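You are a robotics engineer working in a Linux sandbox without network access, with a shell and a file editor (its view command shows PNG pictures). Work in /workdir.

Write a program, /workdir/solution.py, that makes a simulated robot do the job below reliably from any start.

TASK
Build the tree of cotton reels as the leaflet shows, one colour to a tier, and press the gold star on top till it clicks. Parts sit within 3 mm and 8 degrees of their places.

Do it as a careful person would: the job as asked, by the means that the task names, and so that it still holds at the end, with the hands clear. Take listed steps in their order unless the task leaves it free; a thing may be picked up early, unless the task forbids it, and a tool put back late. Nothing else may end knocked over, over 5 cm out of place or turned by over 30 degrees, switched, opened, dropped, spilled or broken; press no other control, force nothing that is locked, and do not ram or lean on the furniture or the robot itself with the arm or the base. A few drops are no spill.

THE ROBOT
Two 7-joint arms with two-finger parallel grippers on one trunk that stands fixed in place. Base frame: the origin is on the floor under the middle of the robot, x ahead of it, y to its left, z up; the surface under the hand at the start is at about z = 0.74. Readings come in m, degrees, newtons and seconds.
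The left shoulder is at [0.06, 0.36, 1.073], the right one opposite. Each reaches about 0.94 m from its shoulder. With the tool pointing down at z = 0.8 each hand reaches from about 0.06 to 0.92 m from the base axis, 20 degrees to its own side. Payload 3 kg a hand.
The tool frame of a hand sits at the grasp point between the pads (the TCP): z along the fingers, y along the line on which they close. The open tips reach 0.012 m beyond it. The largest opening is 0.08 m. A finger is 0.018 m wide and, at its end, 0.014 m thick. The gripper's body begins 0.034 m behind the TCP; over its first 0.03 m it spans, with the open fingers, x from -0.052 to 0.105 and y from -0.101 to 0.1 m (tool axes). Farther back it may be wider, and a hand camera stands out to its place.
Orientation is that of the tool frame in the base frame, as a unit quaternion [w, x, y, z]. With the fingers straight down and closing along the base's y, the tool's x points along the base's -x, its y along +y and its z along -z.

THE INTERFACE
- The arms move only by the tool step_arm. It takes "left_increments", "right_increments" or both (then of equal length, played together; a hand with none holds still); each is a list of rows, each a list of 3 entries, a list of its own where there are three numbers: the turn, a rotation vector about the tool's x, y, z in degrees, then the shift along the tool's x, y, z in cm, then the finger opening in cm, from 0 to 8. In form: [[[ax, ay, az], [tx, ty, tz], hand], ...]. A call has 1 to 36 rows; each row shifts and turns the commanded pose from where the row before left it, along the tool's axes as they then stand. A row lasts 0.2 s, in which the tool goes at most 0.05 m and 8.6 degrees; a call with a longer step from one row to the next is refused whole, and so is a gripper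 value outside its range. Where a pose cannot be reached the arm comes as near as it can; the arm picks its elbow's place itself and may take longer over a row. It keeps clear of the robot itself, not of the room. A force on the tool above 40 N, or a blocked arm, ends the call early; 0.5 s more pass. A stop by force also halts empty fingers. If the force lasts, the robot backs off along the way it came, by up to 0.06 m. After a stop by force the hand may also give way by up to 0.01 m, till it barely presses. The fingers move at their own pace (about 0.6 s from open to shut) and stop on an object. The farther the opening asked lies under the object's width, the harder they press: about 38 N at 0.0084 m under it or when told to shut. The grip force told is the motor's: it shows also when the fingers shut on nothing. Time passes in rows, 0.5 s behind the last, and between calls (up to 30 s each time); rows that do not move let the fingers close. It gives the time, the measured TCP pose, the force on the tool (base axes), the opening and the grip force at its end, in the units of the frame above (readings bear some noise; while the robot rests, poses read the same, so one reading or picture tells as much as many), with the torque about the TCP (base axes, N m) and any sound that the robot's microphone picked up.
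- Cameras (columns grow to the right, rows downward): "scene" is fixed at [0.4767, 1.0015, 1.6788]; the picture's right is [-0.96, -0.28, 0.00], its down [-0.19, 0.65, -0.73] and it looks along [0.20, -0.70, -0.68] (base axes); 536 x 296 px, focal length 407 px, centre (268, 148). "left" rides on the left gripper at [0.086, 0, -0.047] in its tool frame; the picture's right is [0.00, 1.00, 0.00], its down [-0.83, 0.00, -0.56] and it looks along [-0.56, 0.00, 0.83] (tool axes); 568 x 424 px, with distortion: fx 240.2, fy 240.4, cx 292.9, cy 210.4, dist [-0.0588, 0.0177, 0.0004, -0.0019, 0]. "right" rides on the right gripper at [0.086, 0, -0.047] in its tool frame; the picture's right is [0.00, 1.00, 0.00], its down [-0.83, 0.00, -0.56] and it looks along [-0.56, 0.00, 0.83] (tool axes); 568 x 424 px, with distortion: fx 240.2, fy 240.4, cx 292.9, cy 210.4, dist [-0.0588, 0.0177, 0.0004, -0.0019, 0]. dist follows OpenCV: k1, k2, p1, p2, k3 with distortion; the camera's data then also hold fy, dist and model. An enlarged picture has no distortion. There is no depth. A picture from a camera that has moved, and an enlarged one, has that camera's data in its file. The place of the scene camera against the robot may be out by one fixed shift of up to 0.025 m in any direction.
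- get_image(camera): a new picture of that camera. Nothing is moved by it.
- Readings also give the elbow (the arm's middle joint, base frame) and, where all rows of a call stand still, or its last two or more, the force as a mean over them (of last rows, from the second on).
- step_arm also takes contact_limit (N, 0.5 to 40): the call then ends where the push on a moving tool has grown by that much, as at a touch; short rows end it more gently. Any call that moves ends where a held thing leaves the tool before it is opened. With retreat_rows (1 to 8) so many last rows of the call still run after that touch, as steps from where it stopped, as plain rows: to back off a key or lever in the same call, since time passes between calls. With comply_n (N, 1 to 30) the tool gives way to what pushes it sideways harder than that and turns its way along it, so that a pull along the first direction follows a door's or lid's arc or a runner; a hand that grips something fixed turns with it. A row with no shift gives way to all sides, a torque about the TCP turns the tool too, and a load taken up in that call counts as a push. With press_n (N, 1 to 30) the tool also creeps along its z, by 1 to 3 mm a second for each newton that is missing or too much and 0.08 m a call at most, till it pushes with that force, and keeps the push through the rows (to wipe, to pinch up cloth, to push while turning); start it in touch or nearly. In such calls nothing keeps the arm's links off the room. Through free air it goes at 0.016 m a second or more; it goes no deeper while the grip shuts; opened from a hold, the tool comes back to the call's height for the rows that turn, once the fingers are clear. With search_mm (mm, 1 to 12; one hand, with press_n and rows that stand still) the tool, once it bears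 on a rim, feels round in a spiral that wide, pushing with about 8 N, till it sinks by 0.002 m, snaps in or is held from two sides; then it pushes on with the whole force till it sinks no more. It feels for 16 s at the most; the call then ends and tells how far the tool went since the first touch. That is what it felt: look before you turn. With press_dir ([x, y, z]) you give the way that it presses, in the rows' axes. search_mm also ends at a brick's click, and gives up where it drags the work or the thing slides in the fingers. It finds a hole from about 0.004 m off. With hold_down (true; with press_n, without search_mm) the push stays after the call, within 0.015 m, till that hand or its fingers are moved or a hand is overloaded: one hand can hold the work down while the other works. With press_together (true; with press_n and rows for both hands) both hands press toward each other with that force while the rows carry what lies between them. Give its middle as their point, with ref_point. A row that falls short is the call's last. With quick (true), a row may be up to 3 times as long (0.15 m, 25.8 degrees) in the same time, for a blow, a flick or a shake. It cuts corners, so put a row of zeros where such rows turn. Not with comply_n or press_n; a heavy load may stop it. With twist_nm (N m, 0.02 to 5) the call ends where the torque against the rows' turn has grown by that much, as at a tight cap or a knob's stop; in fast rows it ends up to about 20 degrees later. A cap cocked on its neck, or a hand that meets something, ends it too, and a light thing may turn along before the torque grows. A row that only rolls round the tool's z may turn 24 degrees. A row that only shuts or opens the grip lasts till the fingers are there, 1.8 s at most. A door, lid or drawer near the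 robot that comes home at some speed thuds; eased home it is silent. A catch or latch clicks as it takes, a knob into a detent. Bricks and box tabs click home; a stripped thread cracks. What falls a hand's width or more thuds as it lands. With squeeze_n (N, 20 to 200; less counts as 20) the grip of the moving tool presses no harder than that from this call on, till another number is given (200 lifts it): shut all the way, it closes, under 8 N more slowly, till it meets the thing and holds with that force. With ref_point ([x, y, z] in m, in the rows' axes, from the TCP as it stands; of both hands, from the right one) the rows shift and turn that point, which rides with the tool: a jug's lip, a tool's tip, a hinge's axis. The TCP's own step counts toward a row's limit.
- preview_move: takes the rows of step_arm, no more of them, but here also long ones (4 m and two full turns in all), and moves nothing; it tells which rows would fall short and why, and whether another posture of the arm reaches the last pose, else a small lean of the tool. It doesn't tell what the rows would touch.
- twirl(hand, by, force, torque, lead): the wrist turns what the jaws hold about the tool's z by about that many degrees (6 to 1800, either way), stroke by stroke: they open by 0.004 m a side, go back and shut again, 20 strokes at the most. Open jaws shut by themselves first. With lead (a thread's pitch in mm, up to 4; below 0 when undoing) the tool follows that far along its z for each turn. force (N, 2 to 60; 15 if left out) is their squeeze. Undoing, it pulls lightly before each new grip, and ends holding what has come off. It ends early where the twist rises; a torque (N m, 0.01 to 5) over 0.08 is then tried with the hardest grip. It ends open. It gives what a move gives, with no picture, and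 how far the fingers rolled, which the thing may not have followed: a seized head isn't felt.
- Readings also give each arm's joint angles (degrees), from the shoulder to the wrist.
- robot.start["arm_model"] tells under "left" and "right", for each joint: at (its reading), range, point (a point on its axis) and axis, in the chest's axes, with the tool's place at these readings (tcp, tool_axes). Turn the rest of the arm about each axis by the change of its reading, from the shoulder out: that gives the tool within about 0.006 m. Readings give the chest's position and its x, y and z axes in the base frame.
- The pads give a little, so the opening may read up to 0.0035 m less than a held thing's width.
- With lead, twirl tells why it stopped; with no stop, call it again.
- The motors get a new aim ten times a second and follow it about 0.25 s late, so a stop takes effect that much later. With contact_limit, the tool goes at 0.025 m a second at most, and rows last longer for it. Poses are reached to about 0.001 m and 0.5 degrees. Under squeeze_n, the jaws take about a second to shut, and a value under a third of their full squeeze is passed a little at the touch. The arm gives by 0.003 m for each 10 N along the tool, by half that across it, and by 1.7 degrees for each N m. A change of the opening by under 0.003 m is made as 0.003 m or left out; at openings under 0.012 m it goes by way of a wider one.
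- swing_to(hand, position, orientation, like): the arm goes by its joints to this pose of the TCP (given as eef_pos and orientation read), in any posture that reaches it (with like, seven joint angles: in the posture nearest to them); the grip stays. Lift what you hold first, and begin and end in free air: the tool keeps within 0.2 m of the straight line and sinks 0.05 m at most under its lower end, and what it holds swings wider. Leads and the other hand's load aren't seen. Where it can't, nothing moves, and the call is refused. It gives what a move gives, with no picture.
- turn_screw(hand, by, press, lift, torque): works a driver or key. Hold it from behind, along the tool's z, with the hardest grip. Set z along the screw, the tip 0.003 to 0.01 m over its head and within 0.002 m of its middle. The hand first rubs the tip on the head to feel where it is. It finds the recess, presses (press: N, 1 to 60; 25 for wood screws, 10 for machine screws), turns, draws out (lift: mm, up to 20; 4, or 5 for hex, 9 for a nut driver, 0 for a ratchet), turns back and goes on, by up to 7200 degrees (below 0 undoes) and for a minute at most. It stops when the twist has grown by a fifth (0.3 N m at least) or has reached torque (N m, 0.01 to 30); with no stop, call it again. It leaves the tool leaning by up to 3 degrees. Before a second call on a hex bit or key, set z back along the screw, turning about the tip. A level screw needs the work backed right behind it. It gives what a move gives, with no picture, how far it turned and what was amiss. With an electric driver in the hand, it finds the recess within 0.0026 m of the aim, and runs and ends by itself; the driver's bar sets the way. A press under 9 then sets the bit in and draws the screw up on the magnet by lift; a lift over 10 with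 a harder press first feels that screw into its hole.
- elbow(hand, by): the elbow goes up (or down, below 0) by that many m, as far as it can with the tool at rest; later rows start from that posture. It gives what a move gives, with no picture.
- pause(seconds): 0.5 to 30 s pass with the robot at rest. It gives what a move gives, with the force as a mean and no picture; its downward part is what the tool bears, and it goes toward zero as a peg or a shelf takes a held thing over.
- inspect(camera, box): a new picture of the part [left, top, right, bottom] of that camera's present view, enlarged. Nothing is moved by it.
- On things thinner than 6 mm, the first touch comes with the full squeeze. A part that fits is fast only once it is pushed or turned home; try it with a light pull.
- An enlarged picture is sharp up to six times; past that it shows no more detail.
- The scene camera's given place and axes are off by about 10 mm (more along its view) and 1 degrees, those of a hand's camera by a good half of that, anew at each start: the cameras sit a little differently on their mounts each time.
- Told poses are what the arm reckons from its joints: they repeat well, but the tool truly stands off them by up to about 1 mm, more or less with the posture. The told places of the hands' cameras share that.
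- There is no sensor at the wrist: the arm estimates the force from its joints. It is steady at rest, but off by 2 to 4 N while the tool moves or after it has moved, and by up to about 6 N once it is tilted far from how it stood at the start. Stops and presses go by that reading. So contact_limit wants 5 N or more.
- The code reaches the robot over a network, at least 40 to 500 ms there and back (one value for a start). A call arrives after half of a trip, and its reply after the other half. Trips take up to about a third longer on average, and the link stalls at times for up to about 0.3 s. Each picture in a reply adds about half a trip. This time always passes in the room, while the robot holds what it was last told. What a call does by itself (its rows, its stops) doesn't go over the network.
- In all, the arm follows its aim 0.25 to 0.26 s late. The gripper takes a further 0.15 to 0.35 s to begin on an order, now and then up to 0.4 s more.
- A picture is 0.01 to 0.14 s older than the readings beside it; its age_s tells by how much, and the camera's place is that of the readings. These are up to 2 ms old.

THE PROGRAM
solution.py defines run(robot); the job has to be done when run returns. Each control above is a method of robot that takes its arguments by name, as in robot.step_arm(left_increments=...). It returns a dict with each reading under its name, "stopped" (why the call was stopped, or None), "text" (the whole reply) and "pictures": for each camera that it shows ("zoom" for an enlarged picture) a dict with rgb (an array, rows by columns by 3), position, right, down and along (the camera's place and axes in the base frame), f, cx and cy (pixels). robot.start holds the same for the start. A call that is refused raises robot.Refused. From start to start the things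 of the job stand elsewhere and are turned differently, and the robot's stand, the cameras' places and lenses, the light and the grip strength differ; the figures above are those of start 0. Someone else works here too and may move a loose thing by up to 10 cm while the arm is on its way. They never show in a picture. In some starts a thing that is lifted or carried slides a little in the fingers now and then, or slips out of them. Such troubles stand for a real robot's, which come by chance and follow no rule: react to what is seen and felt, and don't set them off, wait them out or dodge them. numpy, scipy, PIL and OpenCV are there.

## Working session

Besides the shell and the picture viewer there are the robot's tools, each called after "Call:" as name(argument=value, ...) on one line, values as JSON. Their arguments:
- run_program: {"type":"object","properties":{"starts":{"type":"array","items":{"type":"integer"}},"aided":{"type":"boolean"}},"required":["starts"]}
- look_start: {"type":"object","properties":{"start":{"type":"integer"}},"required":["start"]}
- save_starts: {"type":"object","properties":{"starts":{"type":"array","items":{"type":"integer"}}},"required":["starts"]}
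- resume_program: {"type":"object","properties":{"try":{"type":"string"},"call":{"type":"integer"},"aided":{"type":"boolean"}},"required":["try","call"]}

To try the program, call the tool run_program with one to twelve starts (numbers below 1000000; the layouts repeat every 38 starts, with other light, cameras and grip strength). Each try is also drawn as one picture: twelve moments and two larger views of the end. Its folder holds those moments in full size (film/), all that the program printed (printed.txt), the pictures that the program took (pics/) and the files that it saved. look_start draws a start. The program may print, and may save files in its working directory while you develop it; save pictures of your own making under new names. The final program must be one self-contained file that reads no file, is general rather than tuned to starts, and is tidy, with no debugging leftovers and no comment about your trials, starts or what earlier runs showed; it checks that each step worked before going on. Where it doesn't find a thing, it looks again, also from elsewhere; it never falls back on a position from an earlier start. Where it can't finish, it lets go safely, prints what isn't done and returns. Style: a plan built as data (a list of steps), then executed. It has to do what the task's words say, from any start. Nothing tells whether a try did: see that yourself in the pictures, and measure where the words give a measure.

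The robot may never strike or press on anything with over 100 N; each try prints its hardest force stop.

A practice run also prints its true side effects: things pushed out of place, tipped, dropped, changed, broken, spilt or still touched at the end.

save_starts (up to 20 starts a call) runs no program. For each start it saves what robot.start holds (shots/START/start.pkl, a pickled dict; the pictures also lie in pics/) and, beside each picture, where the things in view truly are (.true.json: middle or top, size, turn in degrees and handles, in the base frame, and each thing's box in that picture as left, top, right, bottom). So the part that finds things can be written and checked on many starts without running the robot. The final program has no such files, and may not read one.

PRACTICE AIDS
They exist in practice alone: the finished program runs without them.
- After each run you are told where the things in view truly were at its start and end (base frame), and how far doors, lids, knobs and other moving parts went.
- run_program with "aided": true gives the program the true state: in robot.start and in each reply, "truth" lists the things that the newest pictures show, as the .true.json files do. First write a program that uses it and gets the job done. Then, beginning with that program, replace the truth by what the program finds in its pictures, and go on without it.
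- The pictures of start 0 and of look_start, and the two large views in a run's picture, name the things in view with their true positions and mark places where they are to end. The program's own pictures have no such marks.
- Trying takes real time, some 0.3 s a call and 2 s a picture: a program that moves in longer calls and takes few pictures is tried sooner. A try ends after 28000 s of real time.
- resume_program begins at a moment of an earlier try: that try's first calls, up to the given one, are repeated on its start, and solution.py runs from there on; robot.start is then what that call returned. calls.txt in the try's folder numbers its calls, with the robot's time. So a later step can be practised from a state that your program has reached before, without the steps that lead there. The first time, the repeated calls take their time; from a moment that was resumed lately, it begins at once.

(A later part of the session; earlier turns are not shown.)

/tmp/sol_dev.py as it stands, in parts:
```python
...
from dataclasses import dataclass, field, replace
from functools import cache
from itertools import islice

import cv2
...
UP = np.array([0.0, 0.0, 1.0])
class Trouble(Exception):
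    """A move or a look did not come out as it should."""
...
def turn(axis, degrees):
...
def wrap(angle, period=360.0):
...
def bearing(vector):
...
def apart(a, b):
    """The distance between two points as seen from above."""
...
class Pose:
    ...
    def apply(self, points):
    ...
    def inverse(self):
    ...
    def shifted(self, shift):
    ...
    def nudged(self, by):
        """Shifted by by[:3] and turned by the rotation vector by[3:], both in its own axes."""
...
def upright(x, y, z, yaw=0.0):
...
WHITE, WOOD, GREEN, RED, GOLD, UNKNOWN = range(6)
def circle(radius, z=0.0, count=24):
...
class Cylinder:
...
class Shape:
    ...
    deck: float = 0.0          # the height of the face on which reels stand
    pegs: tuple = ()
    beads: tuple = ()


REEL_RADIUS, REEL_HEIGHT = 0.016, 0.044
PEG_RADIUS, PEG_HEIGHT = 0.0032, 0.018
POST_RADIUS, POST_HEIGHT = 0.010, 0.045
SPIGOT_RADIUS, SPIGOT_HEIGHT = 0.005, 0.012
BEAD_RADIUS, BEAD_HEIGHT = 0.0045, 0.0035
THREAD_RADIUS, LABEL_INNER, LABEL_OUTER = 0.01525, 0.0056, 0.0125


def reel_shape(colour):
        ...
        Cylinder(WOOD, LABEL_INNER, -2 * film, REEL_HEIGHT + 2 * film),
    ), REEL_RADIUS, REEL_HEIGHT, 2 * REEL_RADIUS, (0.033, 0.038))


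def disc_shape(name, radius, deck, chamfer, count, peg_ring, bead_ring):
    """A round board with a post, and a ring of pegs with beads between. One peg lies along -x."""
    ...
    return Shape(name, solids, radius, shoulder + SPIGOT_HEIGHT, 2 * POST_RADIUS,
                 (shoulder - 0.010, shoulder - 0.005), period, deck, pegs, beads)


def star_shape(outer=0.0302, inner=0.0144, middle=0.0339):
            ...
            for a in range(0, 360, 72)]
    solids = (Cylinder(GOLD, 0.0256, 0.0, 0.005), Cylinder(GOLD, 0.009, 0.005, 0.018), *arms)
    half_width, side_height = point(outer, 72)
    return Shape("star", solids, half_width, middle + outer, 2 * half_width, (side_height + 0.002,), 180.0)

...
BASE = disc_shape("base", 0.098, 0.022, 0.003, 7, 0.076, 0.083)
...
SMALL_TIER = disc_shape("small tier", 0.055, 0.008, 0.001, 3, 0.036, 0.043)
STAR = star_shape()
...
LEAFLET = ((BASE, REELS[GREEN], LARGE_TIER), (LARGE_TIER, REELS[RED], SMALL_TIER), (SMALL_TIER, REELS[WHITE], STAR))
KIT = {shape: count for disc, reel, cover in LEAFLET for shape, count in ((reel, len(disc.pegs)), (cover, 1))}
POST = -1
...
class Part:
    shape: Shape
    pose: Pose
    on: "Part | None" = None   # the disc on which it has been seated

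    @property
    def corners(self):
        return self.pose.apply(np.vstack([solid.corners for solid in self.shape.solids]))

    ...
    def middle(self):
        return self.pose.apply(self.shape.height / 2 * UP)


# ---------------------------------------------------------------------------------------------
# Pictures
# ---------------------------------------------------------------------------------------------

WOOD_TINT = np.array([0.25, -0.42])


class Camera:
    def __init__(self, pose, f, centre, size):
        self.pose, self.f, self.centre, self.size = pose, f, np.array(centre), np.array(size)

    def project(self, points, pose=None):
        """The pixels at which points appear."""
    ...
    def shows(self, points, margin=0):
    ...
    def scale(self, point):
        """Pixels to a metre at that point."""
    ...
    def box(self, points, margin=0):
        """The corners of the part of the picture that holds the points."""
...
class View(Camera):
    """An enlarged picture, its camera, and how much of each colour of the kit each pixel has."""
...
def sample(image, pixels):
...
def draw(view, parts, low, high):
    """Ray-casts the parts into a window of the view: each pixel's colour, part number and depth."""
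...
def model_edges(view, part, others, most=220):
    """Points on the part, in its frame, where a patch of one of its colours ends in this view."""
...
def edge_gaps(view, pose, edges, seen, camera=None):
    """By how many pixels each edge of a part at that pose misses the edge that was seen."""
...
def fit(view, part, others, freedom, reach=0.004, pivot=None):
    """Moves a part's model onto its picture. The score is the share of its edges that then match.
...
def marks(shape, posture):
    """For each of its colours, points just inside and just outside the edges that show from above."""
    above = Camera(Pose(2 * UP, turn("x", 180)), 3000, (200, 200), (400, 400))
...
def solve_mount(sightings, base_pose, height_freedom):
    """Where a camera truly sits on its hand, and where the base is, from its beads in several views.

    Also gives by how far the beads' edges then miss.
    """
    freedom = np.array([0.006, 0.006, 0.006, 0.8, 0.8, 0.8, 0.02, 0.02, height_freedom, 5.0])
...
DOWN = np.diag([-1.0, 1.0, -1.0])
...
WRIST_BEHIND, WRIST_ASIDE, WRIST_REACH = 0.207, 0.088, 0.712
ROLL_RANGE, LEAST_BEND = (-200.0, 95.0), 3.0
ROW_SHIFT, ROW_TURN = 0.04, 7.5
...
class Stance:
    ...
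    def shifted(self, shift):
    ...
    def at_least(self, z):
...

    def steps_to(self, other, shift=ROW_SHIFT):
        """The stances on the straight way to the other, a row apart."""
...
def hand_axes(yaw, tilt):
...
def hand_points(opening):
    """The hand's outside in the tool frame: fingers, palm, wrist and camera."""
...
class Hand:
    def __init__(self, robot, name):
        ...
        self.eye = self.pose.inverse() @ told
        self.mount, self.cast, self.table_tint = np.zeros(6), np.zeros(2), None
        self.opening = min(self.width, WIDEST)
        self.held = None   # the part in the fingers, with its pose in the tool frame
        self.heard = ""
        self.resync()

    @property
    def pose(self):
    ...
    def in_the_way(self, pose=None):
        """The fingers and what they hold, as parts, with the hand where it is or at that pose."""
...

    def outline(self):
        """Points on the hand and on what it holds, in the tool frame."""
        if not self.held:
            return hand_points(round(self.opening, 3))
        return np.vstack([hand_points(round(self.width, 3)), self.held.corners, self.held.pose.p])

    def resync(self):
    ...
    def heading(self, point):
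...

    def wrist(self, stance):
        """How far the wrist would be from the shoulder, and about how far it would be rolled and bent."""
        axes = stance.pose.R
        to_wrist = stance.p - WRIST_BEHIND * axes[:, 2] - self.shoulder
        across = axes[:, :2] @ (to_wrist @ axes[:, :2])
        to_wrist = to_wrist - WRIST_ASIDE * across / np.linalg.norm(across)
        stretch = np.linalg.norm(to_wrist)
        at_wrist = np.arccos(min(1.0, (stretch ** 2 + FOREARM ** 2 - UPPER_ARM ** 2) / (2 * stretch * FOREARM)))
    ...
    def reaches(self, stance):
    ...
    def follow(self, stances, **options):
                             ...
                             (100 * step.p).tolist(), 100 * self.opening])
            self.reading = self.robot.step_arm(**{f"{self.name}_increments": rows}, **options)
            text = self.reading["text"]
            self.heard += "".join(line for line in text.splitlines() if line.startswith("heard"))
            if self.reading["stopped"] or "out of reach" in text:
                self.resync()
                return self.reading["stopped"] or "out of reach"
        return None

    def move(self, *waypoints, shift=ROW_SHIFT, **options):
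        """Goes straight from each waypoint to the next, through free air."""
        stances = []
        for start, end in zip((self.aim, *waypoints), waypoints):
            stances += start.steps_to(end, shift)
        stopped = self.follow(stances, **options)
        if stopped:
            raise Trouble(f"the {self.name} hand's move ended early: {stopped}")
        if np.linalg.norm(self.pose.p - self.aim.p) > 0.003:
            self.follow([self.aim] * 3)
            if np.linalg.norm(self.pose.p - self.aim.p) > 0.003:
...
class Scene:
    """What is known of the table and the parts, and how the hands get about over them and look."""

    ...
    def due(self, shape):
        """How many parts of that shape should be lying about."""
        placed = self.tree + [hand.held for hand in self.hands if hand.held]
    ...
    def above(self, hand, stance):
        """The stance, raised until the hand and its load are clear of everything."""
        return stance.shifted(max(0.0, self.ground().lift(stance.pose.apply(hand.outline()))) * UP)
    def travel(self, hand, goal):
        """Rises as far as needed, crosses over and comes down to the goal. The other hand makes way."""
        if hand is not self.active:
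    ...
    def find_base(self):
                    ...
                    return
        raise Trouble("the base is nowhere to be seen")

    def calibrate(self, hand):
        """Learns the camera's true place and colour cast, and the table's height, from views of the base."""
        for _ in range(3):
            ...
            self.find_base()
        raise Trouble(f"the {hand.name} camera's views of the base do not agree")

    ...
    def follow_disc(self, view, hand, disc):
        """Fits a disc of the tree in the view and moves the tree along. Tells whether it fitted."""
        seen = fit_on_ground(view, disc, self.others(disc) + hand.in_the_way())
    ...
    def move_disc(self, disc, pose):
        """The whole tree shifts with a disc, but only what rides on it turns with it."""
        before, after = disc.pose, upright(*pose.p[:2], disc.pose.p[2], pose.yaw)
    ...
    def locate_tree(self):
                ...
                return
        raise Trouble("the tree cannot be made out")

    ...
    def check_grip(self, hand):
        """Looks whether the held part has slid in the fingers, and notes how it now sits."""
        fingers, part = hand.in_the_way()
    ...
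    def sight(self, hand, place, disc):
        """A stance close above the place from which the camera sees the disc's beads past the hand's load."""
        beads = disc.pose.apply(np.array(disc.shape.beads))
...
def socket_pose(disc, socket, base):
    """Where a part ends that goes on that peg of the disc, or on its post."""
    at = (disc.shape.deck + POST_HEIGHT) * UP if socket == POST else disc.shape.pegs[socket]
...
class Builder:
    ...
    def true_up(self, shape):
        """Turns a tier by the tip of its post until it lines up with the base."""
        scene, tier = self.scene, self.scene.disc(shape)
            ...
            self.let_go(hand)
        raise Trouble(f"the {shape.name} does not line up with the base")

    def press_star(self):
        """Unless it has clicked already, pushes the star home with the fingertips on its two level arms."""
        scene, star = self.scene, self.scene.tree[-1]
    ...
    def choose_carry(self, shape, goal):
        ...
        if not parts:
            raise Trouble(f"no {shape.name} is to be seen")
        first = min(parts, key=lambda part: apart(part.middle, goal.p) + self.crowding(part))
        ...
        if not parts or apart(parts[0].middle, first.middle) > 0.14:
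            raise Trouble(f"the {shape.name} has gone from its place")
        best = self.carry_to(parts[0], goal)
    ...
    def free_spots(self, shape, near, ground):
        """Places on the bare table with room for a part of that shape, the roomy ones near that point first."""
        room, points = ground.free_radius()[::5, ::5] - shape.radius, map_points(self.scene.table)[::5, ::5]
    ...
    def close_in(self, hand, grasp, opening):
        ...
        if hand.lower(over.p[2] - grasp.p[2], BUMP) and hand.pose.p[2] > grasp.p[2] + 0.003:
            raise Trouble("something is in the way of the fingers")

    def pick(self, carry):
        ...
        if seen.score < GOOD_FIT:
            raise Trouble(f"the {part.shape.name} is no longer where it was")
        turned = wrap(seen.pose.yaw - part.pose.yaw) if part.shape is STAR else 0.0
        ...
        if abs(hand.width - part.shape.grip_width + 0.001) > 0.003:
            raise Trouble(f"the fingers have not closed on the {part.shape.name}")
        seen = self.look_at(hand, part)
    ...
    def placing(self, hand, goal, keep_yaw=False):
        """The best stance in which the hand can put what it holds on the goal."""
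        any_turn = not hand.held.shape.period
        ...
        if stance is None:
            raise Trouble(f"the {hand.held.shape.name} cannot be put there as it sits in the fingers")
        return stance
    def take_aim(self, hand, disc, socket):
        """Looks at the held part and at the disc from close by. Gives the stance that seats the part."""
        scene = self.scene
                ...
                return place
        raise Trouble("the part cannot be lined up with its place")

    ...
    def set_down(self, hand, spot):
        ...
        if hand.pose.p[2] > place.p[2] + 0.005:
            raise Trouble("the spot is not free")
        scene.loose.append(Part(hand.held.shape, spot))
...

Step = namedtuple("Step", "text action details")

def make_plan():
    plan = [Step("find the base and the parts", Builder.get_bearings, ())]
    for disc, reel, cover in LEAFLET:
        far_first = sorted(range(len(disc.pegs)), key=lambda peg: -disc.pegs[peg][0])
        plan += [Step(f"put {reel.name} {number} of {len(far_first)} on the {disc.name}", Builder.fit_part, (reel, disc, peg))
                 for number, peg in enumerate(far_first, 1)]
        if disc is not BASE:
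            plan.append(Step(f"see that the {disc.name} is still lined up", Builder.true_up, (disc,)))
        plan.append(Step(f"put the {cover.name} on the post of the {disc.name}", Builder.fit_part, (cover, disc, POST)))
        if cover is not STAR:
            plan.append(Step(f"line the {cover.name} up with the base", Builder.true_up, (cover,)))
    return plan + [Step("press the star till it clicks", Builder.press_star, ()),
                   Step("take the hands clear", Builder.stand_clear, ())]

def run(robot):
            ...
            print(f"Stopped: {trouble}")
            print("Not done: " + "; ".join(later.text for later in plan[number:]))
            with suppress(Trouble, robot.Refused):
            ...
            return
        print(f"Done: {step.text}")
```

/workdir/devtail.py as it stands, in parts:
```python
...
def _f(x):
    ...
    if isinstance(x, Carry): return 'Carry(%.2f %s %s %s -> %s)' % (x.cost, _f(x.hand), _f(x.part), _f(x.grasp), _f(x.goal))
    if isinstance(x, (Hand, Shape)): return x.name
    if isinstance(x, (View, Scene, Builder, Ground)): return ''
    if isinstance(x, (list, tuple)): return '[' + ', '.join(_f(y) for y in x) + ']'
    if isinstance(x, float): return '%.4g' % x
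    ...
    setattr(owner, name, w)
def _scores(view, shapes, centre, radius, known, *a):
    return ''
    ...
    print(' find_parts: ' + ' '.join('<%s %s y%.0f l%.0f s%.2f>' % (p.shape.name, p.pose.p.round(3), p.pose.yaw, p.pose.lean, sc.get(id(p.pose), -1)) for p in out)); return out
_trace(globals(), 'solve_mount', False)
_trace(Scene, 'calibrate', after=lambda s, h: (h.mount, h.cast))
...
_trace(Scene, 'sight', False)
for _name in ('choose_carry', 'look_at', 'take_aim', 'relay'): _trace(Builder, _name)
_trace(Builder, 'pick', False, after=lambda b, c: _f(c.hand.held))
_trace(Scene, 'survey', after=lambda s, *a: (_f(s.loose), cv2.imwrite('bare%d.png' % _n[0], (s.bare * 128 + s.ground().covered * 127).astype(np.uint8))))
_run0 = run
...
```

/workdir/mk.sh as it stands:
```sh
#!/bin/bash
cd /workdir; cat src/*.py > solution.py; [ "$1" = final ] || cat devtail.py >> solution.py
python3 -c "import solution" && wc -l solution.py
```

```bash
cd /workdir && cp -r src src_v1 && python3 - <<'E'
from dev import *
# ---- parts
sub('20','''    pegs: tuple = ()
    beads: tuple = ()

''','''    pegs: tuple = ()
    beads: tuple = ()
    leans: tuple = ()          # at which it may come to rest after a fall
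    sway: float = 0.0          # the lean from which it rights itself when let go

    @cached_property
    def corners(self):
        return np.vstack([solid.corners for solid in self.solids])

''')
sub('10','from functools import cache\n','from functools import cache, cached_property\n')
sub('20','''THREAD_RADIUS, LABEL_INNER, LABEL_OUTER = 0.01525, 0.0056, 0.0125
''','''THREAD_RADIUS, LABEL_INNER, LABEL_OUTER = 0.01525, 0.0056, 0.0125
FOOT_RADIUS, FOOT_HEIGHT = 0.0256, 0.005
''')
sub('20','2 * REEL_RADIUS, (0.033, 0.038))','2 * REEL_RADIUS, (0.033, 0.038), leans=(30, 60, 90), sway=22.0)')
sub('20','period, deck, pegs, beads)\n','period, deck, pegs, beads, leans=(20,))\n')
sub('20','(Cylinder(GOLD, 0.0256, 0.0, 0.005), Cylinder(GOLD, 0.009, 0.005, 0.018), *arms)','(Cylinder(GOLD, FOOT_RADIUS, 0.0, FOOT_HEIGHT), Cylinder(GOLD, 0.009, FOOT_HEIGHT, 0.018), *arms)')
sub('20','(side_height + 0.002,), 180.0)','(side_height + 0.002,), 180.0,\n                 leans=(45, 100), sway=38.0)')
sub('20','''    on: "Part | None" = None   # the disc on which it has been seated
''','')
sub('20','self.pose.apply(np.vstack([solid.corners for solid in self.shape.solids]))','self.pose.apply(self.shape.corners)')
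sub('20','''        return self.pose.apply(self.shape.height / 2 * UP)
''','''        return self.pose.apply(self.shape.height / 2 * UP)

    def meets(self, other):
        """Whether the two are too close to be different parts."""
        return np.linalg.norm(self.middle - other.middle) < 0.024

    def held_at(self, tool):
        """The part in the frame of a tool at that pose. A reel's ends are alike: its top is the one nearer the palm."""
        grip = tool.inverse() @ self.pose
        if not self.shape.period and grip.R[2, 2] > 0:
            grip = grip @ Pose(self.shape.height * UP, turn("x", 180))
        return Part(self.shape, grip)
''')
E
cat > src/40_search.py <<'E'
# ---------------------------------------------------------------------------------------------
# Finding parts whose place is not known
# ---------------------------------------------------------------------------------------------

STANDING = np.array([0.004, 0.004, 0.0007, 0.3, 0.3, 8.0])   # freedom of a part on a level face
ROUGHLY = np.array([0.01, 0.01, 0.01, 1.5, 1.5, 8.0])        # the same, before the camera is calibrated
TUMBLED = np.array([0.01, 0.01, 0.01, 12.0, 12.0, 12.0])     # of a part that has fallen
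GOOD_FIT = 0.4


def sure_fit(shape):
    """The score from which a fit shows that a part is there, where none was expected."""
    return 0.65 if shape.period else 0.5


@cache
def postures(shape, fallen):
    """The ways in which a part may stand, or lie, with its middle over a point of the ground."""
    count = 4 if shape is STAR else max(1, round(np.radians(shape.period) * shape.radius / 0.005))
    spins = [turn("z", shape.period * (i / count - 0.5)) for i in range(count)]
    leans = [np.eye(3)] + [turn("z", way) @ turn("y", lean) @ turn("z", -way)
                           for lean in shape.leans * fallen for way in range(0, 360, 60 if shape.pegs else 15)]
    return [resting(shape, lean @ spin) for lean in leans for spin in spins]


def resting(shape, axes):
    """The pose of a part with these axes that touches the ground and has its middle over the origin."""
    middle = axes @ (shape.height / 2 * UP)
    return Pose(-np.array([*middle[:2], np.min(shape.corners @ axes[2])]), axes)


@cache
def marks(shape, posture):
    """For each of its colours, points just inside and just outside the edges that show from above."""
    above = Camera(Pose(2 * UP, turn("x", 180)), 3000, (200, 200), (400, 400))
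    edges = model_edges(above, Part(shape, posture), [], most=48)
    points = posture.apply(edges.points)
    outward = 0.0016 * np.insert(edges.normals, 2, 0.0, axis=1) @ above.pose.R.T
    return {colour: ((points - outward)[edges.colours == colour], (points + outward)[edges.colours == colour])
            for colour in np.unique(edges.colours)}


def likely_parts(view, shapes, centre, radius, heights=(0.0,), fallen=False):
    """Slides each shape's marks over level planes at these heights over centre. The best match comes first."""
    cell, layer = 0.0015, 0.003
    half, rim = round(radius / cell), round((max(shape.radius for shape in shapes) + 0.03) / cell)
    steps = np.arange(-half - rim, half + rim + 1) * cell
    grid = centre + np.stack(np.meshgrid(steps, steps, [0.0], indexing="ij"), axis=-1)[:, :, 0]

    @cache
    def plan_view(colour, level_number):
        return sample(view.shares[colour], view.project(grid + level_number * layer * UP))

    def mean_share(colour, points):
        total = np.zeros((2 * half + 1, 2 * half + 1), np.float32)
        for i, j, k in np.round(points / [cell, cell, layer]).astype(int):
            total += plan_view(colour, k)[rim + i:rim + i + 2 * half + 1, rim + j:rim + j + 2 * half + 1]
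        return total / len(points)

    found = []
    for shape, height in product(shapes, heights):
        poses, rise = postures(shape, fallen), height * UP
        contrasts = np.array([np.min([mean_share(colour, inside + rise) - mean_share(colour, outside + rise)
                                      for colour, (inside, outside) in marks(shape, pose).items()], axis=0)
                              for pose in poses])
        best = contrasts.max(axis=0)
        for i, j in np.argwhere((best > (0.12 if fallen else 0.24)) & (best == ndimage.maximum_filter(best, 13))):
            pose = poses[contrasts[:, i, j].argmax()].shifted(grid[rim + i, rim + j] + rise)
            found.append((best[i, j], Part(shape, pose)))
    return [part for _, part in sorted(found, key=lambda pair: -pair[0])]


def fit_on_ground(view, part, others, freedom=STANDING):
    """Fits a part that stands or lies on something."""
    return fit(view, part, others, freedom, pivot=Pose(part.middle))


def fit_guess(view, part, others, freedom):
    """Fits a guessed part. The star's outline tells little of its turn, so that is tried all round."""
    spun = (replace(part, pose=part.pose @ upright(0, 0, 0, by)) for by in range(0, 180 if part.shape is STAR else 1, 20))
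    return max((fit_on_ground(view, each, others, freedom) for each in spun), key=lambda each: each.score)


def find_standing(view, shapes, centre, radius, known):
    """The parts of these shapes, other than the known ones, that stand on the table round centre."""
    found = []
    for guess in likely_parts(view, shapes, centre, radius):
        if not any(guess.meets(other) for other in found + known):
            seen = fit_guess(view, guess, found + known, STANDING)
            if seen.score > sure_fit(guess.shape):
                found.append(Part(guess.shape, seen.pose))
    return found


def find_fallen(view, shape, centre, radius, heights, known):
    """A part of that shape, other than the known ones, in any posture and at any of these heights; or None."""
    twins = [other.middle for other in known if other.shape is shape]
    guesses = (guess for guess in likely_parts(view, [shape], centre, radius, heights, fallen=True)
               if all(apart(view.project(guess.middle), view.project(twin)) > 0.02 * view.scale(twin) for twin in twins))
    fits = [fit_guess(view, guess, known, TUMBLED) for guess in islice(guesses, 8 if shape.period else 24)]
    for seen in sorted(fits, key=lambda each: -each.score):
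        part = Part(shape, seen.pose)
        if seen.score > sure_fit(shape) and not any(part.meets(other) for other in known):
            return part
    return None


def find_base_roughly(view, centre, radius, hiding):
    """The base as a camera shows it whose true place is not known yet; or None."""
    for guess in likely_parts(view, [BASE], centre, radius, np.linspace(-0.03, 0.03, 7))[:4]:
        seen = fit_on_ground(view, guess, hiding, ROUGHLY)
        if seen.score > 0.55:
            return seen.pose
    return None


def solve_mount(sightings, base_pose, height_freedom):
    """Where a camera truly sits on its hand, and where the base is, from its beads in several views.

    Also gives by how far the beads' edges then miss.
    """
    freedom = np.array([0.008, 0.008, 0.012, 0.8, 0.8, 0.8, 0.02, 0.02, height_freedom, 5.0])

    def unpack(x):
        x = x * freedom
        return x[:6], base_pose.nudged([*x[6:9], 0, 0, x[9]])

    def misses(x):
        mount, pose = unpack(x)
        return np.concatenate([edge_gaps(view, pose, each.edges, each.seen, view.told.nudged(mount))
                               [each.edges.colours == RED] / view.scale(pose.p) for view, each in sightings])

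    best = least_squares(lambda x: np.r_[misses(x) / 0.001, x], np.zeros(10), loss="soft_l1").x
    return *unpack(best), float(np.sqrt(np.mean(misses(best) ** 2)))


E
python3 - <<'E'
from dev import *
sub('10','from itertools import islice\n','from itertools import islice, product\n')
# ---- hand
sub('50','''        self.mount, self.cast, self.table_tint = np.zeros(6), np.zeros(2), None
''','''        self.mount, self.table_tint = np.zeros(6), None
        self.cast = np.median(View(robot.start["pictures"][name]).tint, axis=(0, 1))
''')
sub('50','''        self.heard = ""
        self.resync()
''','''        self.heard = ""
        self.failed = []   # stances that have gone wrong
        self.resync()
''')
sub('50','''    def outline(self):
        """Points on the hand and on what it holds, in the tool frame."""
        if not self.held:
            return hand_points(round(self.opening, 3))
        return np.vstack([hand_points(round(self.width, 3)), self.held.corners, self.held.pose.p])
''','''    def body(self, stance, opening):
        """Points on the hand and under its wrist, in that stance."""
        return np.vstack([stance.pose.apply(hand_points(round(opening, 3))), self.wrist_middle(stance) + UNDER_WRIST])

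    def outline(self, stance):
        """Points on the hand as it is and on what it holds, in that stance."""
        if not self.held:
            return self.body(stance, self.opening)
        load = np.vstack([self.held.corners, self.held.pose.p])
        return np.vstack([self.body(stance, self.width), stance.pose.apply(load)])
''')
sub('50','''ROLL_RANGE, LEAST_BEND''','''UNDER_WRIST = np.vstack([circle(radius, -0.055) for radius in (0.015, 0.035, 0.055, 0.075)])
ROLL_RANGE, LEAST_BEND''')
sub('50','''    def wrist(self, stance):
        """How far the wrist would be from the shoulder, and about how far it would be rolled and bent."""
        axes = stance.pose.R
        to_wrist = stance.p - WRIST_BEHIND * axes[:, 2] - self.shoulder
        across = axes[:, :2] @ (to_wrist @ axes[:, :2])
        to_wrist = to_wrist - WRIST_ASIDE * across / np.linalg.norm(across)
''','''    def wrist_middle(self, stance):
        axes = stance.pose.R
        flange = stance.p - WRIST_BEHIND * axes[:, 2]
        across = axes[:, :2] @ ((flange - self.shoulder) @ axes[:, :2])
        return flange - WRIST_ASIDE * across / np.linalg.norm(across)

    def wrist(self, stance):
        """How far the wrist would be from the shoulder, and about how far it would be rolled and bent."""
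        axes, to_wrist = stance.pose.R, self.wrist_middle(stance) - self.shoulder
''')
sub('50','''            self.reading = self.robot.step_arm(**{f"{self.name}_increments": rows}, **options)
            text = self.reading["text"]
            self.heard += "".join(line for line in text.splitlines() if line.startswith("heard"))
            if self.reading["stopped"] or "out of reach" in text:
                self.resync()
                return self.reading["stopped"] or "out of reach"
        return None
''','''            try:
                self.reading = self.robot.step_arm(**{f"{self.name}_increments": rows}, **options)
            except self.robot.Refused as refusal:
                self.resync()
                return f"refused ({refusal})"
            text, stopped = self.reading["text"], self.reading["stopped"]
            self.heard += "".join(line for line in text.splitlines() if line.startswith("heard"))
            if self.held and self.width < self.held.shape.grip_width / 3:
                name, self.held = self.held.shape.name, None
                self.resync()
                raise Trouble(f"the {name} has slipped out of the fingers")
            if "out of reach" in text:
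                self.failed.append(stances[-1])
            if stopped or "out of reach" in text:
                self.resync()
                return stopped or "out of reach"
        return None
''')
sub('50','''    def steps_to(self''','''    def is_like(self, other):
        return apart(self.p, other.p) < 0.02 and abs(self.yaw - other.yaw) < 20 and abs(self.tilt - other.tilt) < 10

    def steps_to(self''')
E
grep -rn "left the tool" runs/012_start4/printed.txt; ls runs/012_start4 | head -20
```

```text
196:   #168 t254.2 l rows 12  -> [0.7325, 0.3795, 0.8491] F[-1.0, 0.3, 0.2] w0.0008 q[1, 38, -3, 98, 2, 44, -5] ['stopped in row 4 (left hand): the held thing left the tool; the commanded pose is now the measured one']
197:Trying again: the left hand's move ended early: stopped in row 4 (left hand): the held thing left the tool; the commanded pose is now the measured one
bare47.png
calls.txt
film
film.png
log.pkl
pics
printed.txt
solution.py
```

```bash
cd /workdir && grep -n "look_at( *left <star\|look_at( *right <star" runs/011_start0/printed.txt runs/012_start2/printed.txt | cut -c1-260; grep -n "look_at" runs/012_start2/printed.txt | cut -c1-200 | awk '{print}' | head -60
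```

```text
runs/011_start0/printed.txt:755: look_at(right <star [ 0.8981 -0.1723  0.7404] y163.5 l0.0>) = Fit([ 0.8964 -0.1739  0.7407] y166.3 l0.0 s0.86)  [0.1s]
runs/011_start0/printed.txt:761: look_at(right <star [ 0.8964 -0.1739  0.7407] y166.3 l0.0>) = Fit([ 0.8967 -0.1741  0.7408] y166.1 l0.0 s0.48)  [0.1s]
runs/011_start0/printed.txt:787: look_at(left <star [0.6103 0.0205 0.7404] y-0.7 l0.0>) = Fit([0.6109 0.0196 0.7408] y-0.7 l0.0 s0.77)  [0.1s]
runs/011_start0/printed.txt:793: look_at(left <star [0.6109 0.0196 0.7408] y-0.7 l0.0>) = Fit([0.6106 0.0193 0.7411] y-0.3 l0.1 s0.68)  [0.1s]
runs/011_start0/printed.txt:810: look_at(left <star [0.7428 0.1224 0.9135] y-0.3 l0.0>) = Fit([0.7422 0.1222 0.9131] y-0.6 l0.0 s0.68)  [0.2s]
runs/012_start2/printed.txt:708: look_at(right <star [ 0.8307 -0.1665  0.7393] y24.0 l0.0>) = Fit([ 0.8297 -0.1666  0.7402] y23.9 l0.0 s0.96)  [0.1s]
runs/012_start2/printed.txt:713: look_at(right <star [ 0.8297 -0.1666  0.7402] y23.9 l0.0>) = Fit([ 0.8291 -0.1661  0.7407] y22.8 l0.1 s0.84)  [0.1s]
runs/012_start2/printed.txt:733: look_at(left <star [ 0.661  -0.1302  0.7394] y0.7 l0.0>) = Fit([ 0.6611 -0.1304  0.7403] y0.6 l0.0 s0.94)  [0.1s]
runs/012_start2/printed.txt:738: look_at(left <star [ 0.6611 -0.1304  0.7403] y0.6 l0.0>) = Fit([ 0.6605 -0.1305  0.7409] y0.7 l0.1 s0.77)  [0.1s]
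runs/012_start2/printed.txt:758: look_at(left <star [0.7447 0.1216 0.9124] y-0.4 l0.0>) = Fit([0.7446 0.1215 0.9127] y-0.7 l0.0 s0.91)  [0.2s]
62: look_at(left <green reel [0.7    0.2942 0.7393] y-1.6 l0.0>) = Fit([0.7005 0.294  0.7391] y-2.4 l0.1 s0.96)  [0.1s]
67: look_at(left <green reel [0.7005 0.294  0.7391] y-2.4 l0.1>) = Fit([0.7007 0.2938 0.7397] y-4.0 l0.1 s0.98)  [0.1s]
83: look_at(left <green reel [0.8154 0.1529 0.7614] y-4.2 l0.0>) = Fit([0.8157 0.1528 0.7613] y-4.3 l0.0 s0.85)  [0.1s]
91: look_at(left <green reel [0.6031 0.1522 0.7393] y1.1 l0.0>) = Fit([0.6039 0.1515 0.7392] y2.9 l0.0 s0.95)  [0.1s]
96: look_at(left <green reel [0.6039 0.1515 0.7392] y2.9 l0.0>) = Fit([0.6034 0.151  0.74  ] y1.2 l0.1 s0.91)  [0.1s]
116: look_at(left <green reel [0.8149 0.0871 0.7614] y-13.5 l0.0>) = Fit([0.8154 0.0866 0.7612] y-14.2 l0.0 s0.83)  [0.1s]
124: look_at(left <green reel [0.6181 0.2605 0.7393] y1.9 l0.0>) = Fit([0.6188 0.2604 0.7392] y1.9 l0.0 s0.97)  [0.1s]
129: look_at(left <green reel [0.6188 0.2604 0.7392] y1.9 l0.0>) = Fit([0.6191 0.2599 0.7407] y0.9 l0.1 s0.98)  [0.1s]
149: look_at(left <green reel [0.7637 0.0463 0.7614] y0.9 l0.0>) = Fit([0.7642 0.0462 0.7612] y2.3 l0.0 s0.96)  [0.1s]
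157: look_at(left <green reel [0.7366 0.3942 0.7394] y1.3 l0.0>) = Fit([0.7373 0.3941 0.7392] y0.7 l0.0 s0.98)  [0.1s]
162: look_at(left <green reel [0.7373 0.3941 0.7392] y0.7 l0.0>) = Fit([0.7371 0.3932 0.7398] y0.3 l0.2 s0.95)  [0.1s]
182: look_at(left <green reel [0.763  0.1942 0.7614] y-14.6 l0.0>) = Fit([0.7633 0.1937 0.7613] y-15.4 l0.0 s0.86)  [0.1s]
190: look_at(left <green reel [0.6064 0.3471 0.7393] y2.3 l0.0>) = Fit([0.6071 0.3472 0.7392] y0.7 l0.1 s0.98)  [0.1s]
195: look_at(left <green reel [0.6071 0.3472 0.7392] y0.7 l0.1>) = Fit([0.6072 0.3465 0.7398] y1.6 l0.0 s0.99)  [0.1s]
212: look_at(left <green reel [0.6986 0.1794 0.7614] y-43.2 l0.0>) = Fit([0.6991 0.18   0.7613] y-43.3 l0.0 s0.89)  [0.1s]
220: look_at(left <green reel [0.6784 0.4136 0.7393] y2.2 l0.0>) = Fit([0.679  0.4136 0.7391] y1.3 l0.0 s0.98)  [0.1s]
227: look_at(left <green reel [0.679  0.4136 0.7391] y1.3 l0.0>) = Fit([0.6795 0.4138 0.7397] y0.6 l0.1 s0.96)  [0.1s]
246: look_at(left <green reel [0.6991 0.0614 0.7614] y-14.0 l0.0>) = Fit([0.6987 0.0614 0.7613] y-11.3 l0.1 s0.87)  [0.1s]
254: look_at(left <green reel [0.6158 0.4091 0.7393] y1.4 l0.0>) = Fit([0.6163 0.4086 0.7392] y1.2 l0.0 s0.97)  [0.1s]
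260: look_at(left <green reel [0.6163 0.4086 0.7392] y1.2 l0.0>) = Fit([0.6169 0.4083 0.7398] y0.6 l0.0 s0.98)  [0.1s]
295: look_at(left <green reel [0.67   0.1212 0.7614] y-74.3 l0.0>) = Fit([0.6697 0.1216 0.7613] y-72.0 l0.0 s0.88)  [0.1s]
304: look_at(left <large tier [0.8551 0.3186 0.7395] y16.9 l0.1>) = Fit([0.8548 0.3182 0.7397] y16.9 l0.0 s0.86)  [0.1s]
310: look_at(left <large tier [0.8548 0.3182 0.7397] y16.9 l0.0>) = Fit([0.8547 0.3185 0.7397] y16.9 l0.0 s0.79)  [0.1s]
343: look_at(left <large tier [0.7454 0.1211 0.8064] y-0.6 l0.0>) = Fit([0.7451 0.1211 0.8064] y-0.9 l0.1 s0.86)  [0.2s]
357: look_at(left <red reel [ 0.7445 -0.0262  0.7393] y1.7 l0.1>) = Fit([ 0.7435 -0.0268  0.739 ] y1.1 l0.1 s0.87)  [0.1s]
363: look_at(left <red reel [ 0.7435 -0.0268  0.739 ] y1.1 l0.1>) = Fit([ 0.7432 -0.027   0.7395] y0.1 l0.1 s0.95)  [0.1s]
381: look_at(left <red reel [0.7909 0.1535 0.8144] y0.1 l0.0>) = Fit([0.7911 0.1534 0.814 ] y0.5 l0.1 s0.92)  [0.2s]
389: look_at(left <red reel [ 0.5986 -0.0453  0.7393] y-2.3 l0.1>) = Fit([ 0.5989 -0.0457  0.7392] y-3.4 l0.1 s0.89)  [0.1s]
395: look_at(left <red reel [ 0.5989 -0.0457  0.7392] y-3.4 l0.1>) = Fit([ 0.5988 -0.0458  0.7397] y-3.8 l0.1 s0.93)  [0.1s]
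415: look_at(left <red reel [0.7904 0.0878 0.8144] y-3.7 l0.0>) = Fit([0.7907 0.0881 0.8137] y-2.8 l0.2 s0.89)  [0.1s]
427: look_at(left <red reel [ 0.6209 -0.113   0.7393] y0.7 l0.0>) = Fit([ 0.6214 -0.1141  0.7392] y1.1 l0.0 s0.88)  [0.1s]
432: look_at(left <red reel [ 0.6214 -0.1141  0.7392] y1.1 l0.0>) = Fit([ 0.6215 -0.1141  0.7398] y0.4 l0.1 s0.94)  [0.1s]
452: look_at(left <red reel [0.728  0.175  0.8144] y30.5 l0.0>) = Fit([0.728  0.1748 0.814 ] y31.2 l0.1 s0.92)  [0.2s]
462: look_at(right <red reel [ 0.6622 -0.1982  0.7393] y-0.0 l0.0>) = Fit([ 0.6628 -0.1977  0.7393] y1.6 l0.0 s0.86)  [0.1s]
469: look_at(right <red reel [ 0.6628 -0.1977  0.7393] y1.6 l0.0>) = Fit([ 0.6628 -0.1977  0.7398] y3.7 l0.1 s0.83)  [0.1s]
490: look_at(right <red reel [0.7277 0.0686 0.8144] y18.6 l0.0>) = Fit([0.7276 0.0692 0.8139] y20.2 l0.0 s0.97)  [0.2s]
501: look_at(left <red reel [ 0.6078 -0.179   0.7393] y-2.2 l0.0>) = Fit([ 0.6085 -0.1801  0.7393] y-3.9 l0.0 s0.88)  [0.1s]
506: look_at(left <red reel [ 0.6085 -0.1801  0.7393] y-3.9 l0.0>) = Fit([ 0.6092 -0.1796  0.7399] y-4.2 l0.1 s0.94)  [0.1s]
523: look_at(left <red reel [0.6893 0.1222 0.8144] y40.7 l0.0>) = Fit([0.6897 0.1223 0.814 ] y41.2 l0.0 s0.96)  [0.2s]
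540: look_at(right <small tier [ 0.8651 -0.0354  0.7392] y20.0 l0.1>) = Fit([ 0.865  -0.0357  0.7393] y20.1 l0.1 s0.96)  [0.1s]
549: look_at(right <small tier [ 0.865  -0.0357  0.7393] y20.1 l0.1>) = Fit([ 0.8649 -0.0363  0.7396] y19.9 l0.0 s0.92)  [0.1s]
566: look_at(right <small tier [0.7451 0.1212 0.8594] y-0.5 l0.0>) = Fit([0.7449 0.1212 0.8592] y-0.4 l0.1 s0.91)  [0.2s]
584: look_at(left <white reel [ 0.6872 -0.0681  0.7392] y-0.1 l0.0>) = Fit([ 0.6871 -0.0684  0.7394] y0.5 l0.0 s0.96)  [0.1s]
589: look_at(left <white reel [ 0.6871 -0.0684  0.7394] y0.5 l0.0>) = Fit([ 0.6871 -0.0686  0.7401] y1.4 l0.1 s0.94)  [0.1s]
605: look_at(left <white reel [0.7626 0.0904 0.8674] y1.4 l0.0>) = Fit([0.7623 0.0903 0.8668] y2.0 l0.0 s0.98)  [0.2s]
613: look_at(left <white reel [ 0.7468 -0.0875  0.7391] y0.2 l0.0>) = Fit([ 0.7464 -0.0875  0.7394] y-0.8 l0.1 s0.93)  [0.1s]
618: look_at(left <white reel [ 0.7464 -0.0875  0.7394] y-0.8 l0.1>) = Fit([ 0.7466 -0.0881  0.7401] y-1.1 l0.1 s0.67)  [0.1s]
638: look_at(left <white reel [0.7631 0.1525 0.8674] y-61.1 l0.0>) = Fit([0.7635 0.1525 0.867 ] y-62.1 l0.1 s0.95)  [0.2s]
648: look_at(right <white reel [ 0.7411 -0.1894  0.7393] y-1.8 l0.0>) = Fit([ 0.7415 -0.1893  0.7393] y-2.6 l0.1 s0.97)  [0.1s]
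654: look_at(right <white reel [ 0.7415 -0.1893  0.7393] y-2.6 l0.1>) = Fit([ 0.7411 -0.1883  0.74  ] y-1.5 l0.3 s0.78)  [0.1s]
674: look_at(right <white reel [0.7091 0.123  0.8674] y-1.5 l0.0>) = Fit([0.7086 0.1234 0.8668] y-2.6 l0.0 s0.99)  [0.2s]
708: look_at(right <star [ 0.8307 -0.1665  0.7393] y24.0 l0.0>) = Fit([ 0.8297 -0.1666  0.7402] y23.9 l0.0 s0.96)  [0.1s]
713: look_at(right <star [ 0.8297 -0.1666  0.7402] y23.9 l0.0>) = Fit([ 0.8291 -0.1661  0.7407] y22.8 l0.1 s0.84)  [0.1s]
733: look_at(left <star [ 0.661  -0.1302  0.7394] y0.7 l0.0>) = Fit([ 0.6611 -0.1304  0.7403] y0.6 l0.0 s0.94)  [0.1s]
738: look_at(left <star [ 0.6611 -0.1304  0.7403] y0.6 l0.0>) = Fit([ 0.6605 -0.1305  0.7409] y0.7 l0.1 s0.77)  [0.1s]
758: look_at(left <star [0.7447 0.1216 0.9124] y-0.4 l0.0>) = Fit([0.7446 0.1215 0.9127] y-0.7 l0.0 s0.91)  [0.2s]
```

```bash
cd /workdir && cat > src/60_planning.py <<'E'
# ---------------------------------------------------------------------------------------------
# Choosing grasps
# ---------------------------------------------------------------------------------------------

MAP_LOW, MAP_SIZE, MAP_CELL = np.array([0.0, -0.9]), np.array([650, 900]), 0.002
EVERYWHERE = np.ones(MAP_SIZE, bool)
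MARGINS = (0.002, 0.004, 0.008, 0.012)
ROOM_COSTS = (np.inf, 4.0, 1.5, 0.4, 0.0)   # by the number of margins that are kept
CLUTTER_HEIGHT = 0.045
TILTS = (0, 8, 15, 22, 28, -10, -20, -28, -35, -42, -48)
GRIP_GAPS, RELEASE_GAP = (0.018, 0.010), 0.010


def map_cells(points):
    cells = np.clip(np.round((points[..., :2] - MAP_LOW) / MAP_CELL).astype(int), 0, MAP_SIZE - 1)
    return cells[..., 0], cells[..., 1]


def map_points(z):
    return np.insert(np.moveaxis(np.indices(MAP_SIZE), 0, -1) * MAP_CELL + MAP_LOW, 2, z, axis=-1)


def fill_hull(image, points, value):
    hull = cv2.convexHull(np.round(16 * (np.asarray(points)[:, 1::-1] - MAP_LOW[::-1]) / MAP_CELL).astype(np.int32))
    return cv2.fillConvexPoly(image, hull, value, shift=4)


def distance_to(cells):
    """How far each cell of the map is from the nearest of these."""
    return cv2.distanceTransform((~cells).astype(np.uint8), cv2.DIST_L2, 5) * MAP_CELL


def between(points):
    """The cells of the map that the points surround."""
    return fill_hull(np.zeros(MAP_SIZE, np.uint8), points, 1) > 0


def grown(image, by):
    width = 2 * round(by / MAP_CELL) + 1
    return cv2.dilate(image, cv2.getStructuringElement(cv2.MORPH_ELLIPSE, (width, width)))


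class Ground:
    """How high the table is built up at each place, by the known parts and by whatever else is there."""

    def __init__(self, table, parts, bare=EVERYWHERE, allowed=EVERYWHERE, headroom=0.012):
        self.table, self.allowed, self.headroom = table, allowed, headroom
        heights = np.full(MAP_SIZE, table, np.float32)
        solids = [part.pose.apply(solid.corners) for part in parts for solid in part.shape.solids]
        for points in sorted(solids, key=lambda points: points[:, 2].max()):
            fill_hull(heights, points, points[:, 2].max())
        self.covered = heights > table + 0.001
        self.clutter = ~bare & (distance_to(self.covered) > 0.008)
        self.layers = [grown(heights, margin) + margin / 2 for margin in MARGINS]

    def cost(self, points):
        """What speaks against bringing these points down from above: infinite if they would touch a part."""
        cells = map_cells(points)
        kept = sum(bool(np.all(points[:, 2] > layer[cells])) for layer in self.layers)
        in_clutter = np.sum(self.clutter[cells] & (points[:, 2] < self.table + CLUTTER_HEIGHT))
        return ROOM_COSTS[kept * self.allowed[cells].all()] + min(3.0, in_clutter / 20)

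    def lift(self, points):
        """How far these points have to rise to pass over everything."""
        tops = np.maximum(self.layers[-1][map_cells(points)], self.table + SMALL_TIER.height)
        return float(np.max(tops + self.headroom - points[:, 2]))


def stance_cost(hand, stance, opening, ground):
    if not hand.reaches(stance):
        return np.inf
    stretch, roll, bend = hand.wrist(stance)
    awkward = max(0.0, stretch - 0.69) * 50 + max(0.0, roll - 60, -185 - roll) / 25 + max(0.0, 15 - bend) / 10
    failures = sum(stance.is_like(other) for other in hand.failed)
    return abs(stance.tilt) / 25 + abs(roll) / 150 + awkward + 2 * failures + ground.cost(hand.body(stance, opening))


def hand_yaws(hand, point, first=0.0, spacing=15.0):
    """The yaws, a spacing apart from the first, through which the wrist can roll at that point."""
    ends = hand.heading(point) + hand.side * np.array(ROLL_RANGE)
    return first + spacing * np.arange(np.ceil((ends.min() - first) / spacing), (ends.max() - first) / spacing)


def pinches(part):
    """Where a part can be taken: a cost, the point, its width there, and the hand's yaw if that matters."""
    shape, pose = part.shape, part.pose
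    along = bearing(pose.R[:, 2]) if pose.lean > 8 else None
    if shape is STAR:
        if abs(pose.R[2, 1]) < 0.3:
            yield 0.0, pose.apply(shape.grip_heights[0] * UP), shape.grip_width, bearing(pose.R[:, 1]) - 90
        if pose.lean > 45:
            yield 0.0, pose.apply(FOOT_HEIGHT / 2 * UP), 2 * FOOT_RADIUS, along
    elif shape.pegs or along is None:
        for rank, height in enumerate(shape.grip_heights):
            yield 0.7 * rank, pose.apply(height * UP), shape.grip_width, along
    else:
        for cost, rise in ((0.0, 0.003 * UP), (0.7, 0.007 * UP)):
            for share in (0.25, 0.5, 0.75):
                yield cost, pose.apply(share * shape.height * UP) + rise, shape.grip_width, along
            if abs(pose.lean - 90) < 15:
                yield cost, part.middle + rise, shape.height, along + 90


Grasp = namedtuple("Grasp", "cost stance width opening")


def grasps(hand, part, ground):
    """The ways in which the hand could take the part, the easiest first."""
    own, found = Ground(ground.table, [part]), []
    for extra, point, width, yaw in pinches(part):
        yaws = hand_yaws(hand, point) if yaw is None else hand_yaws(hand, point, yaw, 180.0)
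        for stance in (Stance(point, yaw, tilt) for yaw in yaws for tilt in TILTS):
            for rank, opening in enumerate(width + gap for gap in GRIP_GAPS):
                cost = extra + 1.5 * rank + stance_cost(hand, stance, opening, ground)
                if cost < np.inf and own.cost(hand.body(stance, opening)) < np.inf:
                    found.append(Grasp(cost, stance, width, opening))
                    break
    return sorted(found, key=lambda grasp: grasp.cost)


@dataclass(frozen=True, eq=False)
class Goal:
    """Where a part is to be put. With sway it may be let go leaning by that much, and turned any way."""
    pose: Pose
    sway: float = 0.0

    def fixes_turn(self, shape):
        return bool(shape.period) and not self.sway


def standing_stances(hand, held, goal):
    """The (cost, stance) pairs that stand the held part on the goal."""
    axis = DOWN @ held.pose.R[:, 2]
    erect = round(float(np.degrees(np.arctan2(axis[0], axis[2]))), 2)
    if np.degrees(np.arcsin(abs(axis[1]))) > 8 + goal.sway / 2:
        return
    for lean in {0.0, goal.sway / 2, goal.sway}:
        tilt = erect - np.copysign(lean, erect)
        spot = goal.pose.p + held.shape.radius * np.sin(np.radians(lean)) * UP
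        turned = goal.pose.yaw - bearing(hand_axes(0.0, tilt) @ held.pose.R[:, 0])
        if lean <= abs(erect) and -52 < tilt < (33 if goal.sway else 30):
            for yaw in hand_yaws(hand, spot, *(turned, held.shape.period) * goal.fixes_turn(held.shape)):
                yield lean / 15, Stance(spot - hand_axes(yaw, tilt) @ held.pose.p, yaw, tilt)


def lying_stances(hand, held, goal):
    """The (cost, stance) pairs that lay the held reel on the goal, with either end first."""
    axis, middle = DOWN @ held.pose.R[:, 2], Part(held.shape, goal.pose).middle
    tilt = 0.0 if abs(axis[1]) > 0.7 else round(float(wrap(np.degrees(np.arctan2(axis[0], axis[2])) - 90, 180)), 2)
    turned = bearing(goal.pose.R[:, 2]) - bearing(hand_axes(0.0, tilt) @ held.pose.R[:, 2])
    for yaw in hand_yaws(hand, middle, turned, 180.0):
        yield 0.0, Stance(middle - hand_axes(yaw, tilt) @ held.middle, yaw, tilt)


def placings(hand, held, width, goal, ground):
    """The (cost, stance) pairs in which the hand could put what it holds on the goal."""
    stances = lying_stances if goal.pose.lean > 45 else standing_stances
    costs = ((cost + stance_cost(hand, stance, width + RELEASE_GAP, ground), stance) for cost, stance in stances(hand, held, goal))
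    return [pair for pair in costs if pair[0] < np.inf]


def best_placing(options, yaw, sparing):
    """The best of the placings for a hand that comes with that yaw. If sparing, it turns as little as may be."""
    per_degree = 1 / 8 if sparing else 1 / 200
    return min(((cost + per_degree * abs(stance.yaw - yaw), stance) for cost, stance in options),
               key=lambda pair: pair[0], default=(np.inf, None))


Carry = namedtuple("Carry", "cost hand part grasp goal")
NO_CARRY = Carry(np.inf, None, None, None, None)


def cheapest(carries):
    return min(carries, key=lambda carry: carry.cost, default=NO_CARRY)


def best_carry(hand, part, options, goal, ground):
    """The best of the hand's grasp options for bringing the part to the goal."""
    best, known, fixed = NO_CARRY, {}, goal.fixes_turn(part.shape)
    for grasp in options:
        if grasp.cost >= best.cost:
            break
        held = part.held_at(grasp.stance.pose)
        key = tuple(np.round(np.r_[1000 * held.pose.p, 100 * held.pose.R[:, 2], fixed * grasp.stance.yaw]))
        if key not in known:
            known[key] = placings(hand, held, grasp.width, goal, ground)
        cost = grasp.cost + best_placing(known[key], grasp.stance.yaw, fixed)[0]
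        if cost < best.cost:
            best = Carry(cost, hand, part, grasp, goal)
    return best


class Planner:
    """Finds carries for one part among the things that stand round it."""

    def __init__(self, scene, part):
        self.scene, self.part, self.ground = scene, part, scene.ground(without=part)
        self.options = self.grasps(part)

    def grasps(self, part):
        return {hand: grasps(hand, part, self.ground) for hand in self.scene.hands}

    def carry(self, goal, part=None):
        """The best carry to the goal: of the part where it is, or as it would be at another place."""
        options = self.grasps(part) if part else self.options
        return cheapest(best_carry(hand, part or self.part, options[hand], goal, self.ground) for hand in options)

    def spots(self, near, count):
        """Goals on the bare table, other than where the part stands."""
        part = self.part
        spots = (spot for spot in self.scene.free_spots(part.shape, near, self.ground)
                 if part.fallen or apart(spot.p, part.middle) > 0.03)
        return [Goal(spot, part.shape.sway * part.fallen) for spot in islice(spots, count)]

    def relay(self, goal):
        """A carry to a free spot, from which the part can be taken on to the goal."""
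        shoulders = np.mean([hand.shoulder for hand in self.scene.hands], axis=0)
        best = NO_CARRY
        for spot in self.spots(np.average([goal.pose.p, self.part.middle, shoulders], 0, [2, 2, 1]), 16):
            first = self.carry(spot)
            if first.cost < best.cost:
                onward = self.carry(goal, Part(self.part.shape, spot.pose))
                best = cheapest([best, first._replace(cost=max(first.cost, onward.cost + 1.0))])
            if best.cost < 3.0:
                break
        return best

    def turn_round(self):
        """A carry that lays a fallen reel on a free spot, pointing so that it can be stood up there."""
        shape, best = self.part.shape, NO_CARRY
        for spot, way in product(self.spots(self.part.middle, 8), range(0, 180, 45)):
            laid = Part(shape, resting(shape, turn("z", way) @ turn("y", 90)).shifted(spot.pose.p))
            first = self.carry(Goal(laid.pose))
            if first.cost < best.cost:
                best = cheapest([best, first._replace(cost=first.cost + self.carry(spot, laid).cost)])
        return best

    def toward(self, goal):
        """The easiest carry that gets the part to the goal, or nearer to getting there."""
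        best = self.carry(goal)
        if best.cost > 3.5:
            best = cheapest([best, self.relay(goal)])
        if best.cost > 8 and self.part.fallen and not self.part.shape.period:
            best = cheapest([best, self.turn_round()])
        return best


E
python3 - <<'E'
from dev import *
sub('20','''    pose: Pose

    @property
    def corners''','''    pose: Pose
    fallen: bool = False   # it need not be upright, nor on the table

    @property
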